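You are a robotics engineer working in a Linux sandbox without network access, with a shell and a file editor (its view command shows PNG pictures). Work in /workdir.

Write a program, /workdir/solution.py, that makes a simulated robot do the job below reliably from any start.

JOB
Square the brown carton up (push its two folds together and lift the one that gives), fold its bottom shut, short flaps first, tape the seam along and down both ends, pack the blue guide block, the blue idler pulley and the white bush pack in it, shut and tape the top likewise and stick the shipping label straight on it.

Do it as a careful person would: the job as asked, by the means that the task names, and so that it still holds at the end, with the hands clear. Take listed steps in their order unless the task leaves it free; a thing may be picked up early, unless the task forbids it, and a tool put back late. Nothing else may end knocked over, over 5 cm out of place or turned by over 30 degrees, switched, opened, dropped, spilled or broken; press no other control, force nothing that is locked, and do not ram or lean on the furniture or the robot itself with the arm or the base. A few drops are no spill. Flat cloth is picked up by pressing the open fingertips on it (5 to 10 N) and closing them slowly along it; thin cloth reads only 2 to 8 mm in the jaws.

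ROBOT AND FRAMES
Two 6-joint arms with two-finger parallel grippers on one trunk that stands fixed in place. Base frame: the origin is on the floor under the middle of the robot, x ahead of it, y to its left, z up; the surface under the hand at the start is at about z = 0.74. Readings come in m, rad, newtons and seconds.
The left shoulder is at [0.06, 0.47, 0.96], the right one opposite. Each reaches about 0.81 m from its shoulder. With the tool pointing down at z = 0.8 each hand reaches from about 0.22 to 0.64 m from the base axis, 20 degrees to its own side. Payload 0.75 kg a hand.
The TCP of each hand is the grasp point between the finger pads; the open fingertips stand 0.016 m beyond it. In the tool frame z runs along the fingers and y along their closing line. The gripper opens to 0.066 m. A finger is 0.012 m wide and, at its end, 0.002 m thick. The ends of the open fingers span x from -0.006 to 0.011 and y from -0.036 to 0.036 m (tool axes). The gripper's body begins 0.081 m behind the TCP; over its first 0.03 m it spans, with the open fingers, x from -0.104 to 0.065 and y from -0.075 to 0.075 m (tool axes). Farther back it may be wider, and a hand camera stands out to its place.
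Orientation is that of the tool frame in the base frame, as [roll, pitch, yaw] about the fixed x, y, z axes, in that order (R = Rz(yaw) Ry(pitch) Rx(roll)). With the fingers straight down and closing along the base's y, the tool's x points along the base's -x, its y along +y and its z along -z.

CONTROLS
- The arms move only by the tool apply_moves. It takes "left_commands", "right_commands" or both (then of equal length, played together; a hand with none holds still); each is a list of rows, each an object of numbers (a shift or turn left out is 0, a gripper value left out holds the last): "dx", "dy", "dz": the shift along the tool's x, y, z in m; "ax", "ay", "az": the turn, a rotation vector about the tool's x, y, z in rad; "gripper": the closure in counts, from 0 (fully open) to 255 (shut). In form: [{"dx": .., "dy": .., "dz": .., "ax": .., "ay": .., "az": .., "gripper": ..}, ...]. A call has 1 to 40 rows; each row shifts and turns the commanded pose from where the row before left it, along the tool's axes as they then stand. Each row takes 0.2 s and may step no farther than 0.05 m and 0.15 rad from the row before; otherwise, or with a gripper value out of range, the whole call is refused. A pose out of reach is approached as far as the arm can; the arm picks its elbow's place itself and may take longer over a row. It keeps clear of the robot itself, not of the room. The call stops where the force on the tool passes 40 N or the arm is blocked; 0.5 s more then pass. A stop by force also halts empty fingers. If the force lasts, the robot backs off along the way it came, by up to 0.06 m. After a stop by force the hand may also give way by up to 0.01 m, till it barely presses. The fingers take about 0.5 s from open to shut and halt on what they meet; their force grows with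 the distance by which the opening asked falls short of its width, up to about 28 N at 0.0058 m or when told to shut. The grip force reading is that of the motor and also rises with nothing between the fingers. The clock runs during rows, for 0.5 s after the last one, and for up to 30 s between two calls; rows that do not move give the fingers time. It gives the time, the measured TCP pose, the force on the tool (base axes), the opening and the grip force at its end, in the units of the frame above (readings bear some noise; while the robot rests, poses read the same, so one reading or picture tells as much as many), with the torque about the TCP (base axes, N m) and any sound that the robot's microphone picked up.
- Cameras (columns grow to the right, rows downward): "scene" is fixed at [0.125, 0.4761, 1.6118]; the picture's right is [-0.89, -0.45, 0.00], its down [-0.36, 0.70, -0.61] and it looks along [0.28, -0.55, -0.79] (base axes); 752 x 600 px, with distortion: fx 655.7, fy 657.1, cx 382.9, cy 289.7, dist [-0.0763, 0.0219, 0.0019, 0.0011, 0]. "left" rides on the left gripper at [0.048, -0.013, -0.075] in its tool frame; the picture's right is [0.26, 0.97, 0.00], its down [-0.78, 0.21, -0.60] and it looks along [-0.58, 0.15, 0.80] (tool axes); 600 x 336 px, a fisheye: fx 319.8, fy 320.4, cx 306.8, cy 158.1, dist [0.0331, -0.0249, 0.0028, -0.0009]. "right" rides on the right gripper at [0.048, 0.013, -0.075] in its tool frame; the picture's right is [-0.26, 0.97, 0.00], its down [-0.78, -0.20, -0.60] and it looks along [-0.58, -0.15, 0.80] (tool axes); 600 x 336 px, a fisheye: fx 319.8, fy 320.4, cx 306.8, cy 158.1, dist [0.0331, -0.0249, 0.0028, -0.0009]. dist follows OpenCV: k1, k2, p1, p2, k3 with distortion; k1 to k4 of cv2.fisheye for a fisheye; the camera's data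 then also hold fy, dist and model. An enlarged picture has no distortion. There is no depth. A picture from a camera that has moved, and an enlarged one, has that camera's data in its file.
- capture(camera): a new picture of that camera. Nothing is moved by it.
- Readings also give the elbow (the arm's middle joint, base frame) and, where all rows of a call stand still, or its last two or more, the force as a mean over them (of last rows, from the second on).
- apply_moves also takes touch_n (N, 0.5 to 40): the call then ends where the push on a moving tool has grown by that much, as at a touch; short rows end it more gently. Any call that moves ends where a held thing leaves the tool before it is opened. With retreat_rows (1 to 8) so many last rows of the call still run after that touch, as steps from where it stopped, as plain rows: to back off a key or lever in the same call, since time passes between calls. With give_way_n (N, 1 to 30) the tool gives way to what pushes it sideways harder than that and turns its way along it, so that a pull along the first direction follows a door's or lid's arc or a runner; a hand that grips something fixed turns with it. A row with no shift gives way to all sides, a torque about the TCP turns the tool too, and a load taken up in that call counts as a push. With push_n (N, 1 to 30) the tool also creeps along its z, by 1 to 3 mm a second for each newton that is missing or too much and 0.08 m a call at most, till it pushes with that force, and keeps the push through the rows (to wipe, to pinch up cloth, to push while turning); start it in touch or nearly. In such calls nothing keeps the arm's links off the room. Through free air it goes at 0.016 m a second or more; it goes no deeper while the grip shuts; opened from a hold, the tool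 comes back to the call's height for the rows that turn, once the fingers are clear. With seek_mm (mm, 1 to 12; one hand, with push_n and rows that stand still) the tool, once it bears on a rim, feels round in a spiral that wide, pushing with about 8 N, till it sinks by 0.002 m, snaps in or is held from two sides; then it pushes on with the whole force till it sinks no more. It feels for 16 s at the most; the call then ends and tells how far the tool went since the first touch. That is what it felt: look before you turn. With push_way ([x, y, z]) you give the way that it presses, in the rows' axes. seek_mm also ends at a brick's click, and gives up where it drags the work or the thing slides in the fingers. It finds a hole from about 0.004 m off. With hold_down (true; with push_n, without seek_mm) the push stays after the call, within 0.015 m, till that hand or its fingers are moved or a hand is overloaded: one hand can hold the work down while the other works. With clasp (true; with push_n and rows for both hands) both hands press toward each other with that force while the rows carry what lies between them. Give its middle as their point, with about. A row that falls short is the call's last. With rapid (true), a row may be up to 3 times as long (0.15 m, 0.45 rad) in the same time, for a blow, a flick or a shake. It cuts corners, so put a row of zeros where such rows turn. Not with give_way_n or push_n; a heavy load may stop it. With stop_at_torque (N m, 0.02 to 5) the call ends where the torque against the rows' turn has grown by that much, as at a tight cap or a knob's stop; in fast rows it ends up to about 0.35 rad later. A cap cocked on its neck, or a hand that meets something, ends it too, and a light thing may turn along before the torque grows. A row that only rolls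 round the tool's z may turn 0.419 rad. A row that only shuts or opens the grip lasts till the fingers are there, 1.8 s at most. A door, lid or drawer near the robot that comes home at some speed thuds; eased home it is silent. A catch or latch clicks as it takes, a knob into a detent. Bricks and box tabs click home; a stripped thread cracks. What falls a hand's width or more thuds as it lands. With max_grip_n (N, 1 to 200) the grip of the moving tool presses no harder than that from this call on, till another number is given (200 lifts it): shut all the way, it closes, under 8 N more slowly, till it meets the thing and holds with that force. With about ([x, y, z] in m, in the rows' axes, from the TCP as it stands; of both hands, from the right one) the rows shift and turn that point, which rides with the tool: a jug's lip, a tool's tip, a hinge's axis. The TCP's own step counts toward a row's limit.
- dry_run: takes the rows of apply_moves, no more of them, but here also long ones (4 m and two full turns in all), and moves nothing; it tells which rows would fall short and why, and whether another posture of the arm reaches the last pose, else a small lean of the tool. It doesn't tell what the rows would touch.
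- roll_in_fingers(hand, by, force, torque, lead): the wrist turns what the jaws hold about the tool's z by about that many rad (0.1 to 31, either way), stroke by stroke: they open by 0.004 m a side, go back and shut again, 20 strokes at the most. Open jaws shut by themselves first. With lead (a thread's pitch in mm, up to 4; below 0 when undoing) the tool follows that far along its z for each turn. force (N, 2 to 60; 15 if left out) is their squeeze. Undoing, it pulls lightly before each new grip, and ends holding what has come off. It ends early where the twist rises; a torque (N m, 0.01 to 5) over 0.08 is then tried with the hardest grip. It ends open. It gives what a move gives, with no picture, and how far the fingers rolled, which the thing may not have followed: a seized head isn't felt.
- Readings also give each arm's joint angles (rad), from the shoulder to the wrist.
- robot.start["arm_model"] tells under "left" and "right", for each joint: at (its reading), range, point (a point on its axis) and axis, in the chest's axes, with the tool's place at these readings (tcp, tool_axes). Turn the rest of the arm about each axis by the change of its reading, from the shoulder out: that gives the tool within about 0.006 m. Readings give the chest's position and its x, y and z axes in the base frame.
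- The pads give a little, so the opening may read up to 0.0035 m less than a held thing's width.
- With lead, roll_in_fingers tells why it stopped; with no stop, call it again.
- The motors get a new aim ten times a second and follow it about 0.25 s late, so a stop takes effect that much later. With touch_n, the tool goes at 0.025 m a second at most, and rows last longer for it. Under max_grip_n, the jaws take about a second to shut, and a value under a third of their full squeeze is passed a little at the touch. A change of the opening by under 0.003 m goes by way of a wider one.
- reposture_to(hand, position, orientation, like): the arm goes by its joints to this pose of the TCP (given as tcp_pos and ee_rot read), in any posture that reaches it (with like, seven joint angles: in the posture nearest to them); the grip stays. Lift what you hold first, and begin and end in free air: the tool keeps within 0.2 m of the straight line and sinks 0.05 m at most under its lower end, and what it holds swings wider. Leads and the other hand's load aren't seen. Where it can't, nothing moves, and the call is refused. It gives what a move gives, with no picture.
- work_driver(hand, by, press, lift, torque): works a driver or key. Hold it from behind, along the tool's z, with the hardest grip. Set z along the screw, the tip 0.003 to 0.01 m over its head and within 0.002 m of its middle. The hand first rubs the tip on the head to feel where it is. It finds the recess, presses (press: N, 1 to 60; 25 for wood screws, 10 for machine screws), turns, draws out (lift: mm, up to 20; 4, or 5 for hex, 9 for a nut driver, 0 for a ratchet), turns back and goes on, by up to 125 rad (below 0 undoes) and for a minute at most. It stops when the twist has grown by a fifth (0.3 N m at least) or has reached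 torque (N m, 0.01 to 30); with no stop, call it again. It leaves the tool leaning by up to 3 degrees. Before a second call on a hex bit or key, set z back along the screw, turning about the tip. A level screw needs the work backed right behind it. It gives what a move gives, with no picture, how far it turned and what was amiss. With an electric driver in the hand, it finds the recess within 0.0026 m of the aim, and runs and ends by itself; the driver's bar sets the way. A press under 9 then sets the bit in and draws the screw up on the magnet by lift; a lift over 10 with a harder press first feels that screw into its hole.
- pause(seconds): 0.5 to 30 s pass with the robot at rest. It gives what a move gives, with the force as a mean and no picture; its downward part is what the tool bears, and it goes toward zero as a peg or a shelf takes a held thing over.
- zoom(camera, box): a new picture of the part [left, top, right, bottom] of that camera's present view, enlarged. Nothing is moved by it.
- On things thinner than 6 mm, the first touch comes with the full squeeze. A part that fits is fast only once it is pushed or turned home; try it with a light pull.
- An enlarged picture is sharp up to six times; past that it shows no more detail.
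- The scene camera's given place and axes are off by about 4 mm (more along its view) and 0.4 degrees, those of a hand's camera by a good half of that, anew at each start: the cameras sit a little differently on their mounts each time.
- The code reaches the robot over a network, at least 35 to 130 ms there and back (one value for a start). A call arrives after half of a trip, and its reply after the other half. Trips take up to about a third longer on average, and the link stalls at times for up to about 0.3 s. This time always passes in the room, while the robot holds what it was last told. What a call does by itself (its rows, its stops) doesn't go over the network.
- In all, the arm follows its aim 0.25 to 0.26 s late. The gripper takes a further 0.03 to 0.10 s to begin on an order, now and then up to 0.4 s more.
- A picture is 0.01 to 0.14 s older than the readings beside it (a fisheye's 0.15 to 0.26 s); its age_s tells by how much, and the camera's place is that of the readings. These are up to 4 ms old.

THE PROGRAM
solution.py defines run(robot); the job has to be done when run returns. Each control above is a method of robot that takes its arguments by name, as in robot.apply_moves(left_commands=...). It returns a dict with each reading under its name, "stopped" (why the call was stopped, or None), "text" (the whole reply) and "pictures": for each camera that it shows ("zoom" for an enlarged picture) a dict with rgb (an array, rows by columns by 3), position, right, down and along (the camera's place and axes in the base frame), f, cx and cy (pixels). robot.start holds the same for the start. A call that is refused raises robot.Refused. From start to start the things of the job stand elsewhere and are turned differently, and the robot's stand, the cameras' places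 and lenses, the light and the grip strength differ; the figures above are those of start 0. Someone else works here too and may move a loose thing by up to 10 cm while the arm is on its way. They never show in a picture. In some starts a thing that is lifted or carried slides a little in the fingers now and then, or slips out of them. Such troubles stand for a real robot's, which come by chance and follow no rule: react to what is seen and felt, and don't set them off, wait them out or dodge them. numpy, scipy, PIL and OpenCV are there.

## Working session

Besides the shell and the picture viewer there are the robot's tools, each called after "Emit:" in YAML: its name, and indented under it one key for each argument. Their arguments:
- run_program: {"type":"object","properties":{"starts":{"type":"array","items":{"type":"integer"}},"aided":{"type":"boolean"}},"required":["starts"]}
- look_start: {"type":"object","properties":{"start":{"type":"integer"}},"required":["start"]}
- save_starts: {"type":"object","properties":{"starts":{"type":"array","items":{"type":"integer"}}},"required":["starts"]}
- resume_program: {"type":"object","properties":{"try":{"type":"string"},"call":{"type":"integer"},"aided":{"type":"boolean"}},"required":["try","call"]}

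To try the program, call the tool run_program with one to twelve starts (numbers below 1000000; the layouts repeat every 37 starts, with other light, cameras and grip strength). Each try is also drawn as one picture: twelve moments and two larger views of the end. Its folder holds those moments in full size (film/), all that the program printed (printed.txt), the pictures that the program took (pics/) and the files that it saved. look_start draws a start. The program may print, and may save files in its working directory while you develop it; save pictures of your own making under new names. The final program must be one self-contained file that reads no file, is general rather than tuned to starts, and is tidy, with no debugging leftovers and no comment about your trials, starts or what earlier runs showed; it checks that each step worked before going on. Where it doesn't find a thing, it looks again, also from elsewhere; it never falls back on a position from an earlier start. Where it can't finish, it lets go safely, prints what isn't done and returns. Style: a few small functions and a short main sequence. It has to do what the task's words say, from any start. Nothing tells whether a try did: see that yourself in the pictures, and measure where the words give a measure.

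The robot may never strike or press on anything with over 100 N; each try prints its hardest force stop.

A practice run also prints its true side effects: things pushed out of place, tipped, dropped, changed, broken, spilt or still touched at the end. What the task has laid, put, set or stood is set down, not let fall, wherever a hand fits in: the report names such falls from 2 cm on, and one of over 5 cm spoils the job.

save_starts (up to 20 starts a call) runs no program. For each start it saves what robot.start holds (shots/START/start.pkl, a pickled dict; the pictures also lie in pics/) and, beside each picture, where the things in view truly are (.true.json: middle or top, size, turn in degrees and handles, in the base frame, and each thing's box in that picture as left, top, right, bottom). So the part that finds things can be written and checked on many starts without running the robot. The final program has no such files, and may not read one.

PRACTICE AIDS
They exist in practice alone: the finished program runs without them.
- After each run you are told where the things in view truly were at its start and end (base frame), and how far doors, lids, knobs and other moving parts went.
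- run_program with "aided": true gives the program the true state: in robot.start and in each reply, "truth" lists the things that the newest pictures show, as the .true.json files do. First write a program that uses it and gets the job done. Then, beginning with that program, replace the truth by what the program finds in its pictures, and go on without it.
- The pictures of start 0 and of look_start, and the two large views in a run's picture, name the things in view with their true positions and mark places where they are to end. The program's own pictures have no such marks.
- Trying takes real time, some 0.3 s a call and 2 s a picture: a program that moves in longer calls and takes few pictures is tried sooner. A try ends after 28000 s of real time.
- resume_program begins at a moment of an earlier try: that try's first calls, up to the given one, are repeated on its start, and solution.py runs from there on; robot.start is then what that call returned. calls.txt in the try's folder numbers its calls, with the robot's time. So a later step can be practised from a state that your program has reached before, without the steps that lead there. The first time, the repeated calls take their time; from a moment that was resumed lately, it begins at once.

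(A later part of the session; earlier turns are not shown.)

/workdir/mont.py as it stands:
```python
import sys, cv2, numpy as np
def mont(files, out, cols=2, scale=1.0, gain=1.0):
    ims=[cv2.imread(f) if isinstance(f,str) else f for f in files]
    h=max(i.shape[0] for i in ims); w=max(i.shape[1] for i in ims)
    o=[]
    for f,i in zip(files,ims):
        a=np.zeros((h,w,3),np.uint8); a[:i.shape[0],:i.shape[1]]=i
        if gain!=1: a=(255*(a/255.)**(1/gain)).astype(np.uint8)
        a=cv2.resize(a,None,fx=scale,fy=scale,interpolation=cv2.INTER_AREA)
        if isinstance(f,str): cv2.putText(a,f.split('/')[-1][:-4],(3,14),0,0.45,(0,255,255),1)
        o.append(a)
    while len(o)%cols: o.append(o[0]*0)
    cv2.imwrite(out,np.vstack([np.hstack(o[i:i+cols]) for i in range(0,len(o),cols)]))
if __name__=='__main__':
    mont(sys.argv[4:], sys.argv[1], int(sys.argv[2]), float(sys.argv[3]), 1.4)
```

View /workdir/tmp/a.png

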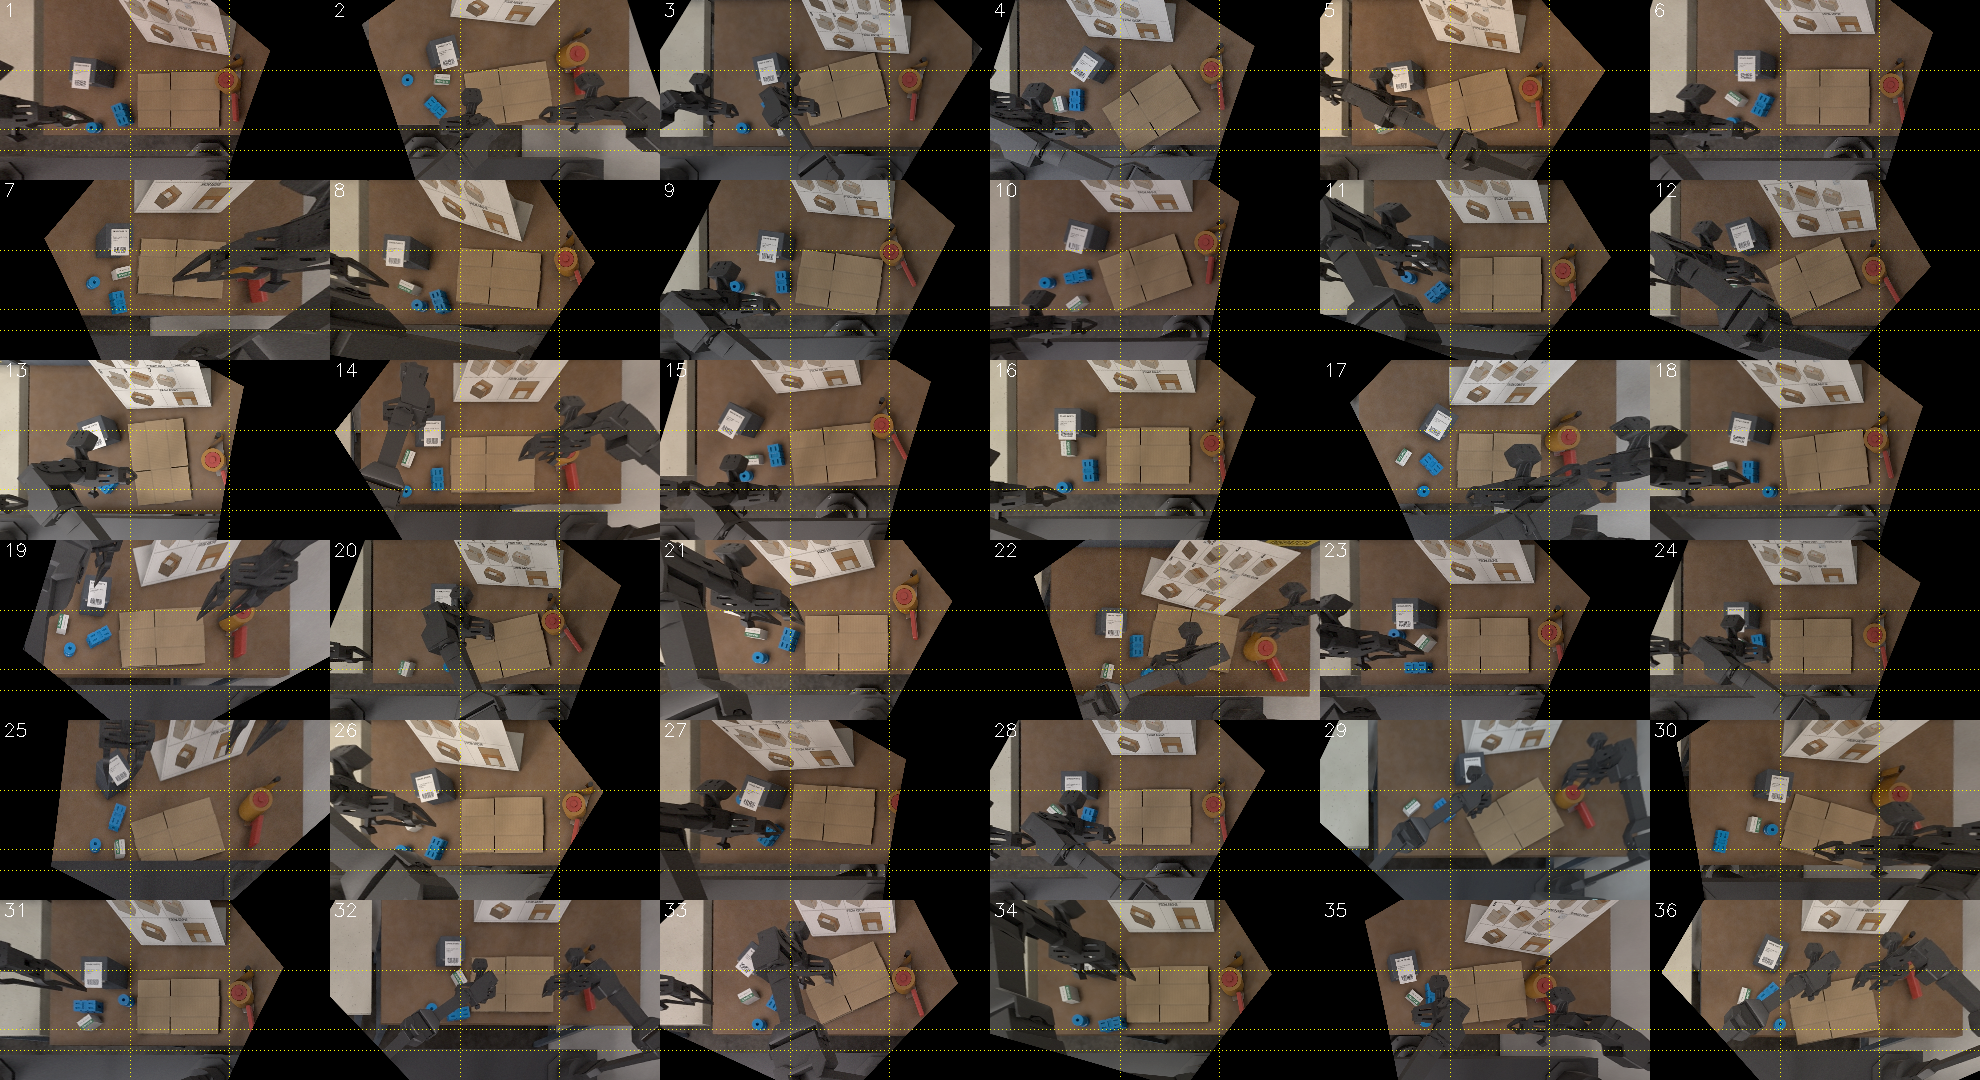

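```bash
cd /workdir && cat kin.py && cat dev.py
```

```text
import numpy as np
from scipy.spatial.transform import Rotation as Rot
SIDE={'left':1,'right':-1}
UP=np.hypot(.3,.06); OFF=np.arctan2(.06,.3); FORE=.3; HAND=.1998
def Rx(a): c,s=np.cos(a),np.sin(a); return np.array([[1,0,0],[0,c,-s],[0,s,c]])
def Ry(a): c,s=np.cos(a),np.sin(a); return np.array([[c,0,s],[0,1,0],[-s,0,c]])
def Rz(a): c,s=np.cos(a),np.sin(a); return np.array([[c,-s,0],[s,c,0],[0,0,1]])
def shoulder(h): return np.array([.06,.47*SIDE[h],.96])
def fk(h,q):
    m=-SIDE[h]
    A=Rz(m*q[0])@Ry(q[1]); e=shoulder(h)+A@[.06,0,.3]
    B=A@Ry(q[3]); w=e+B@[0,0,FORE]
    R=B@Rz(m*q[4])@Ry(q[5])@Rz(m*q[6])
    return w+R@[0,0,HAND],R,e,w
LIM=np.array([[-3.054,3.054],[-1.815,1.2217],[0,0],[.035,3.1067],[-3.054,3.054],[-1.8326,2.199],[-3.054,3.054]])
def wrap(a): return (a+np.pi)%(2*np.pi)-np.pi
def ik(h,p,R,near=None,flip=None):
    """joint angles for the pose (continuous with near), and the wrist's distance from the shoulder"""
    m=-SIDE[h]
    w=np.asarray(p)-R[:,2]*HAND-shoulder(h)
    d=np.linalg.norm(w); dc=np.clip(d,.02,UP+FORE-1e-6)
    q1=np.arctan2(w[1],w[0]); b=np.arctan2(np.hypot(w[0],w[1]),w[2])
    q2=b-np.arccos((UP**2+dc**2-FORE**2)/(2*UP*dc))-OFF
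    q4=np.pi-np.arccos((UP**2+FORE**2-dc**2)/(2*UP*FORE))+OFF
    M=(Rz(q1)@Ry(q2+q4)).T@R
    q6=np.arccos(np.clip(M[2,2],-1,1)); q5=np.arctan2(M[1,2],M[0,2]); q7=np.arctan2(M[2,1],-M[2,0])
    c=[np.array([m*q1,q2,0,q4,m*q5,q6,m*q7]),np.array([m*q1,q2,0,q4,wrap(m*q5+np.pi),-q6,wrap(m*q7+np.pi)])]
    if near is None: return c[1 if flip else 0],d
    c=[near+wrap(x-near) for x in c]
    return min(c,key=lambda x:np.abs(x-near).sum()),d
def margin(q):
    k=[0,1,3,4,5,6]
    return np.minimum(q-LIM[:,0],LIM[:,1]-q)[k].min()
def unit(v): v=np.asarray(v,float); return v/np.linalg.norm(v)
def frame(z,y=None,x=None):
    z=unit(z)
    if y is not None:
        x=unit(np.cross(y,z)); y=np.cross(z,x)
    else:
        y=unit(np.cross(z,x)); x=np.cross(y,z)
    return np.column_stack([x,y,z])
def rv(R): return Rot.from_matrix(R).as_rotvec()
def ex(v): return Rot.from_rotvec(v).as_matrix()
D=np.pi/180
V=lambda *a: np.array(a,float)
DOWN=np.diag([-1.,1,-1])
ACT=[0,1,3,4,5,6]
def jac(h,q):
    p,R=fk(h,q)[:2]; J=[]
    for i in ACT:
        q2=np.array(q,float); q2[i]+=1e-5; p2,R2=fk(h,q2)[:2]; J.append(np.r_[p2-p,rv(R2@R.T)]/1e-5)
    return np.array(J).T
KJ=V(80,350,230,100,200,12)
def give(h,p,R,F):
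    J=jac(h,ik(h,p,R)[0])[:3]; return J@(J.T@np.asarray(F,float)/KJ)
def radial(h,p,pitch,turn=0):
    d=np.asarray(p)-shoulder(h); return Rz(turn*D)@frame(V(d[0],d[1],0),x=V(0,0,-1))@Ry(pitch*D)
import numpy as np, json, os, time, pickle, glob, cv2
from kin import *
np.set_printoptions(precision=3,suppress=True,linewidth=200)
class Hand: pass
class Bot:
    def __init__(s,robot,src=None):
        s.r=robot; s.h={n:Hand() for n in SIDE}; s.L=s.h['left']; s.Rr=s.h['right']; s.T={}; s.n=0; s.mem={}
        s.read(robot.start)
        for n,h in s.h.items(): h.name=n; h.ap=h.p.copy(); h.aR=h.R.copy(); h.g=.066
        if src:
            d,n=src; st=pickle.load(open(f'/workdir/runs/{d}/state.pkl','rb'))
            s.log={k:v for k,v in st.items() if k<=n}; s.n=n
            for k,v in st[n]['hands'].items(): s.h[k].ap,s.h[k].aR,s.h[k].g=v
            s.mem=pickle.loads(st[n]['mem']); s.T={**st[n]['T'],**s.T}
        else: s.log={}
    def read(s,r):
        if 'clock' in r:
            s.clock=r['clock']
            for n,h in s.h.items():
                h.p=np.array(r[n+'_tcp_pos']); h.R=Rot.from_euler('xyz',r[n+'_ee_rot']).as_matrix(); h.q=np.array(r[n+'_joint angles'])
                h.f=np.array(r[n+'_force']); h.t=np.array(r[n+'_torque']); h.open=r[n+'_opening']; h.ff=r[n+'_finger_force']
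        if 'truth' in r:
            s.fresh={t['name'].replace('brown carton ','') for t in r['truth']}
            for t in r['truth']: s.T[t['name'].replace('brown carton ','')]=t
    def call(s,name,**k):
        r=getattr(s.r,name)(**k); s.n+=1; s.read(r); s.last=r
        known=('left_','right_','chest','clock','truth','pictures','text','stopped','left joints allow','right joints allow','taken','stops so')
        ex_={a:b for a,b in r.items() if not a.startswith(known) and 'times;' not in a}
        if ex_ or r['stopped']: print('  ! call',s.n,r['stopped'],ex_)
        s.save()
        if any('out of reach' in a for a in ex_): raise Exception('reach')
        return r
    def save(s):
        s.log[s.n]={'hands':{n:(h.ap.copy(),h.aR.copy(),h.g) for n,h in s.h.items()},'mem':pickle.dumps(s.mem),'T':dict(s.T),'meas':{n:(h.p,h.R,h.q,h.f,h.t,h.open) for n,h in s.h.items()}}
        pickle.dump(s.log,open('state.pkl','wb'))
    def keep(s,p,c):
        os.makedirs('my',exist_ok=True); cv2.imwrite(f'my/{s.n:03d}_{c}.png',p['rgb'][:,:,::-1])
        pickle.dump({'cam':{k:v for k,v in p.items() if k!='rgb'},'T':{k:s.T[k] for k in getattr(s,'fresh',[])},'meas':s.log[s.n]['meas']},open(f'my/{s.n:03d}_{c}.pkl','wb')); return p
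    def pic(s,c='scene'): return s.keep(s.call('capture',camera=c)['pictures'][c],c)
    def zoom(s,pt,size=.3,c='scene'):
        cam=s.mem.get('scene') or {k:v for k,v in s.r.start['pictures']['scene'].items() if k!='rgb'}
        s.mem['scene']=cam
        u=project(cam,np.array([pt]))[0]; a=size/2*cam['f']/np.linalg.norm(pt-cam['position'])
        b=[max(0,u[0]-a*1.25),max(0,u[1]-a),min(752,u[0]+a*1.25),min(600,u[1]+a)]
        return s.keep(s.call('zoom',camera=c,box=[int(x) for x in b])['pictures']['zoom'],'zoom')
    def play(s,left=None,right=None,**opt):
        P={n:list(p) for n,p in (('left',left),('right',right)) if p}
        N=max(map(len,P.values()))
        for n in P:
            P[n]+=[P[n][-1]]*(N-len(P[n]))
            q=s.h[n].q
            for p,R,g in P[n]:
                q2,d=ik(n,p,R,q)
                if margin(q2)<.01 or d>.604: raise Exception(f'ik {n} {p} {q2} {d:.3f}')
                q=q2
        for i in range(0,N,40):
            k={}
            for n in P:
                h=s.h[n]; rows=[]
                for p,R,g in P[n][i:i+40]:
                    row=dict(zip(['dx','dy','dz','ax','ay','az'],map(float,np.r_[h.aR.T@(p-h.ap),rv(h.aR.T@R)])))
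                    if g is not None and g!=h.g: row['gripper']=float(np.clip(255*(1-g/.066),0,255)); h.g=g
                    rows.append(row); h.ap,h.aR=np.array(p,float),R
                k[n+'_commands']=rows
            r=s.call('apply_moves',**k,**opt)
            if r['stopped'] or opt.get('push_n') or opt.get('give_way_n'):
                for n in P: s.h[n].ap,s.h[n].aR=s.h[n].p.copy(),s.h[n].R.copy()
                s.save()
                if r['stopped']: return r
        return r
    def line(s,n,*keys,v=.2,w=.7):
        """keys: (p,R,g) with None for unchanged"""
        h=s.h[n]; p0,R0,g0=h.ap,h.aR,h.g; out=[]
        for k in keys:
            k=tuple(k)+(None,)*(4-len(k))
            p=p0 if k[0] is None else np.array(k[0],float); R=R0 if k[1] is None else k[1]; g=g0 if k[2] is None else k[2]
            a=rv(R0.T@R); N=max(1,int(np.ceil(max(np.linalg.norm(p-p0)/(k[3] or v),np.linalg.norm(a)/w)/.2-1e-6)))
            out+=[(p0+(p-p0)*t,R0@ex(a*t),g) for t in np.arange(1,N+1)/N]
            p0,R0,g0=p,R,g
        return out
    def go(s,left=None,right=None,v=.2,w=.7,**opt):
        return s.play(left and s.line('left',*left,v=v,w=w),right and s.line('right',*right,v=v,w=w),**opt)
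    def st(s,tag='',hands='lr'):
        o=f'[{s.n}] {tag} t={s.clock}'
        for n,h in s.h.items():
            if n[0] in hands: o+=f' | {n[0]} {h.p} e{np.round((h.p-h.ap)*1000).astype(int)} f{np.round(h.f).astype(int)} o{h.open*1000:.1f}'
        print(o,end=''); s.tr()
    def tr(s):
        T=s.T
        if not T: return print()
        o=' || '
        if 'brown carton' in s.fresh: c=T['brown carton']; o+=f"C{c['centre']} y{c['yaw']:.0f} t{c['tilt']}"
        for n in sorted(s.fresh):
            if 'now' in T[n] and T[n]['now'] and n not in ('back wall',): o+=' %s=%d'%(''.join(w[0] for w in n.split()[:2]),T[n]['now'])
        print(o)
def project(cam,P):
    P=np.asarray(P,float)-cam['position']; z=P@cam['along']; x=P@cam['right']; y=P@cam['down']; k=cam.get('dist')
    if cam.get('model')=='fisheye':
        r=np.hypot(x,y)+1e-12; t=np.arctan2(r,z); g=t*(1+k[0]*t**2+k[1]*t**4+k[2]*t**6+k[3]*t**8)/r; x,y=x*g,y*g
    else:
        x,y=x/z,y/z
        if k is not None:
            r2=x*x+y*y; g=1+k[0]*r2+k[1]*r2*r2
            x,y=x*g+2*k[2]*x*y+k[3]*(r2+2*x*x),y*g+k[2]*(r2+2*y*y)+2*k[3]*x*y
    return np.stack([x*cam['f']+cam['cx'],y*cam.get('fy',cam['f'])+cam['cy']],-1)
def settle(b,left=None,right=None,tol=.001,n=4):
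    G={k:np.array(v,float) for k,v in (('left',left),('right',right)) if v is not None}
    for i in range(n):
        E={k:G[k]-b.h[k].p for k in G}
        if max(np.abs(e).max() for e in E.values())<tol: break
        b.play(**{k:[(b.h[k].ap+E[k],b.h[k].aR,None)] for k in G})
def hz(b,c,box=(240,50,380,130)): return b.keep(b.call('zoom',camera=c,box=list(box))['pictures']['zoom'],'z')
X,Y,Z=np.eye(3)
def gunframe(d,a,n=Z):
    u=-(d*np.cos(a*D)+n*np.sin(a*D)); v=n*np.cos(a*D)-d*np.sin(a*D); return np.column_stack([u,v,np.cross(u,v)])
ROLLER=V(.107,-.057,0)
def gunpose(b,roller,d,a):
    G=gunframe(d,a); tp,tR=b.mem['grip']; return (roller+G@(tp-ROLLER),G@tR)
def gun(b):
    g=b.T['red tape gun']; print('   gun',*[v for k,v in g.items() if k in ('centre','yaw','tilt')],'in tool',*[np.round(1000*b.Rr.R.T@(V(*x)-b.Rr.p)) for x in (g['centre'],g['handles'][0])])
def takegun(b,tilt=35,du=.045):
    G=b.T['red tape gun']; Zr=Rz(G['yaw']*D); R=Zr@Ry(-tilt*D)@DOWN
    p=V(*G['handles'][0])+Zr@V(du,-.004,0); p[2]=.756
    b.go(right=[(p+(0,0,.08),R,.05),(p,None,None,.06)]); b.st('at gun','r')
    b.mem['grip']=(V(-.124+du,-.027,-.011),Ry(-tilt*D)@DOWN)
    b.go(right=[(None,None,0),(None,),(p+(0,0,.15),None,None,.08)]); gun(b)
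def cpose(b):
    """true middle of the walls and axes (eL left->right wall, eW front->back wall, eH bottom->top)"""
    T=b.T if hasattr(b,'T') else b; fresh=b.fresh if hasattr(b,'T') else T
    c=V(*T['brown carton']['centre']); d=V(*T['inside']['top'])-c; eL=None
    for n,s in (('front bottom flap',-1),('back bottom flap',1),('front top flap',1),('back top flap',-1)):
        if n in fresh: eL=s*unit(T[n]['axis']); break
    if eL is None: eL=Rz(T['brown carton']['yaw']*D)@X
    eW=ex(-eL*np.arctan2(.045,.086))@unit(d-eL*(d@eL))
    if 'inside' not in fresh: eW=unit(np.cross(Z,eL)); eW*=np.sign(eW@d)
    eH=np.cross(eW,eL)
    return c+.085*eW,eL,eW,eH
def jpath(b,n,p,R,g=None,step=.1,flip=False):
    h=b.h[n]; q0=ik(n,h.ap,h.aR,h.q)[0]; q1=ik(n,p,R,flip=flip)[0]; N=int(np.abs(q1-q0).max()/step)+1
    return [(*fk(n,q0+(q1-q0)*t)[:2],g) for t in np.arange(1,N+1)/N]+[(p,R,g)]
def expect(b,c,eL):
    if getattr(b.r,'__class__').__dict__.get('mock'): return c,eL,np.cross(Z,eL)
    c,e=cpose(b)[:2]; e=e*np.sign(e@eL); print('carton',c,e); return c,e,np.cross(Z,e)
TIP=V(0,0,.016)
def guntrue(b):
    """true gun frame (roll centre, axes)"""
    g=b.T['red tape gun']; c=V(*g['centre']); h=V(*g['handles'][0]); G0=b.Rr.R@b.mem['grip'][1].T
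    G=Rot.align_vectors([unit(h-c),G0[:,2]],[unit(V(-.0936,-.018,0)),Z],weights=[100,1])[0].as_matrix()
    return h-G@V(-.124,-.027,0),G
def regrip(b):
    if hasattr(type(b.r),'mock'): return
    o,G=guntrue(b); b.mem['grip']=(G.T@(b.Rr.p-o),G.T@b.Rr.R)
class Seam:
    def __init__(s,b,top,d): s.b,s.top,s.d,s.e=b,top,d,np.cross(Z,d); s.lat=0
    def G(s,x,z,a,F=(0,0)):
        p,R=gunpose(s.b,s.top+s.d*x+Z*z+s.e*s.lat,s.d,a); return (p+give('right',p,R,s.d*F[0]+Z*(F[1]+3)),R)
    def st(s,t):
        b=s.b; o,G=guntrue(b); r=o+G@ROLLER-s.top; M=np.array([s.d,s.e,Z])
        print(f'[{b.n}]',t,'roller',np.round(M@r*1000).astype(int),'a%.0f'%(np.arctan2(-G[2,0],-G[:,0]@s.d)/D),'f',np.round(M@b.Rr.f).astype(int),'o%.1f'%(b.Rr.open*1000),'' if 'red tape gun' in b.fresh else 'STALE',b.T['brown carton']['centre'],[round(b.T[n+' flap']['now']) for n in ('front bottom','back bottom','front top','back top')])
        assert b.Rr.open>.01 or hasattr(type(b.r),'mock')
    def go(s,*keys,v=.04,**k): s.b.go(right=[s.G(*x) for x in keys],v=v,**k); s.st(keys[-1])
```

```bash
cd /workdir && ls runs && cat mock.py && cat v.sh && cat solution.py && cat truth.py
```

```text
004_start1
005_start1
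006_start14
007_start14
008_start6
009_start6
010_start6
011_start6
012_start14
013_start14
014_start14
015_start14
016_start14
017_start14
018_start14
019_start14
020_start14
021_start14
022_start14
023_start14
024_start14
025_start14
026_start14
027_start14
028_start14
029_start14
030_start14
031_start14
032_start14
033_start14
034_start14
035_start14
036_start14
037_start14
038_start14
039_start14
040_start14
041_start14
042_start14
043_start14
044_start14
045_start14
046_start14
047_start14
"""kinematic stand-in for the robot: python3 mock.py run_dir call  (runs solution.py, truth frozen)"""
import sys,os,pickle,runpy,builtins
from kin import *
class Robot:
    class Refused(Exception): pass
    mock=True
    def __init__(s,d,n):
        st=pickle.load(open(f'/workdir/runs/{d}/state.pkl','rb'))[n]
        s.h={k:[v[0].copy(),v[1].copy(),st['meas'][k][2],v[2]] for k,v in st['hands'].items()}; s.T=list(st['T'].values()); s.t=0
        s.pics=pickle.load(open(f'/workdir/shots/{int(d.split("start")[1])%37}/start.pkl','rb'))['pictures']; s.pics['zoom']=s.pics['scene']
        s.start=s.rep()
    def rep(s):
        r={'clock':round(s.t,1),'stopped':None,'text':'','truth':s.T,'pictures':s.pics}
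        for k,(p,R,q,g) in s.h.items(): r.update({k+'_tcp_pos':p,k+'_ee_rot':Rot.from_matrix(R).as_euler('xyz'),k+'_joint angles':q,k+'_force':[0,0,0],k+'_torque':[0,0,0],k+'_opening':g,k+'_finger_force':0})
        return r
    def apply_moves(s,**k):
        for n,h in s.h.items():
            for r in k.get(n+'_commands',[]):
                h[0]=h[0]+h[1]@[r.get(a,0) for a in ('dx','dy','dz')]; h[1]=h[1]@ex([r.get(a,0) for a in ('ax','ay','az')]); q=ik(n,h[0],h[1],h[2])[0]
                if np.abs(q-h[2]).max()>.7: sys.stderr.write(f'jump {n} {h[0]} {q}\n')
                h[2]=q
                if 'gripper' in r: h[3]=.066*(1-r['gripper']/255)
        return s.rep()
    def capture(s,**k): return s.rep()
    zoom=pause=capture
os.chdir('/workdir/tmp')
if len(sys.argv)<4: builtins.print=lambda *a,**k:0
try: runpy.run_path('/workdir/solution.py')['run'](Robot(sys.argv[1],int(sys.argv[2]))); sys.stderr.write('mock ok\n')
except Exception as e:
    import traceback; sys.stderr.write(str([f.lineno for f in traceback.extract_tb(e.__traceback__) if 'solution' in f.filename])+repr(e)+'\n')
#!/bin/bash
# usage: v.sh cols scale [pattern...]  -> montage of the last run's pictures
python3 -c "import cv2,numpy;cv2.imwrite(\"/workdir/tmp/a.png\",numpy.zeros((8,8,3),\"uint8\"))"
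d=$(ls -d /workdir/runs/* | tail -1); c=$1; s=$2; shift; shift
if [ $# -eq 0 ]; then f=$(ls $d/my/*.png | grep -v /000_); else f=""; for p in "$@"; do f="$f $(ls $d/my/$p*.png)"; done; fi
python3 /workdir/mont.py /workdir/tmp/a.png $c $s $f
import sys; sys.path.insert(0,'/workdir')
from dev import *
def run(robot):
    b=Bot(robot,('046_start14',181))
    top=V(.386,-.137,.9285); d=V(-.722,.692,0); S=Seam(b,top,d); e=S.e; S.lat=.006
    def look(x=0): b.zoom(top+d*x,.22)
    for z,a,F in ((-.045,35,12),(-.045,35,17),(-.01,35,10),(-.01,35,17),(-.01,20,17),(-.01,10,17)):
        S.go((.143,z,a,(-F,0))); h=b.last.get('heard')
        if h or b.call('pause',seconds=.5).get('heard'): break
    S.go((.143,-.05,a,(-F,0)))
    look(.13)
    for a in range(a+10,70,10):
        S.go((.143,-.05,a,(-8,0)))
        if 'snap' in b.last.get('heard',''): break
    S.go((.17,-.045,a))
    S.lat=.07; S.go((.18,-.045,a)); look(.13)
import json,pickle
def load(i):
    d={}
    for c in ['scene','left','right']:
        for t in json.load(open(f'/workdir/shots/{i}/pics/000_{c}.true.json'))['things']: d[t['name']]=t
    return pickle.load(open(f'/workdir/shots/{i}/start.pkl','rb')),d
```

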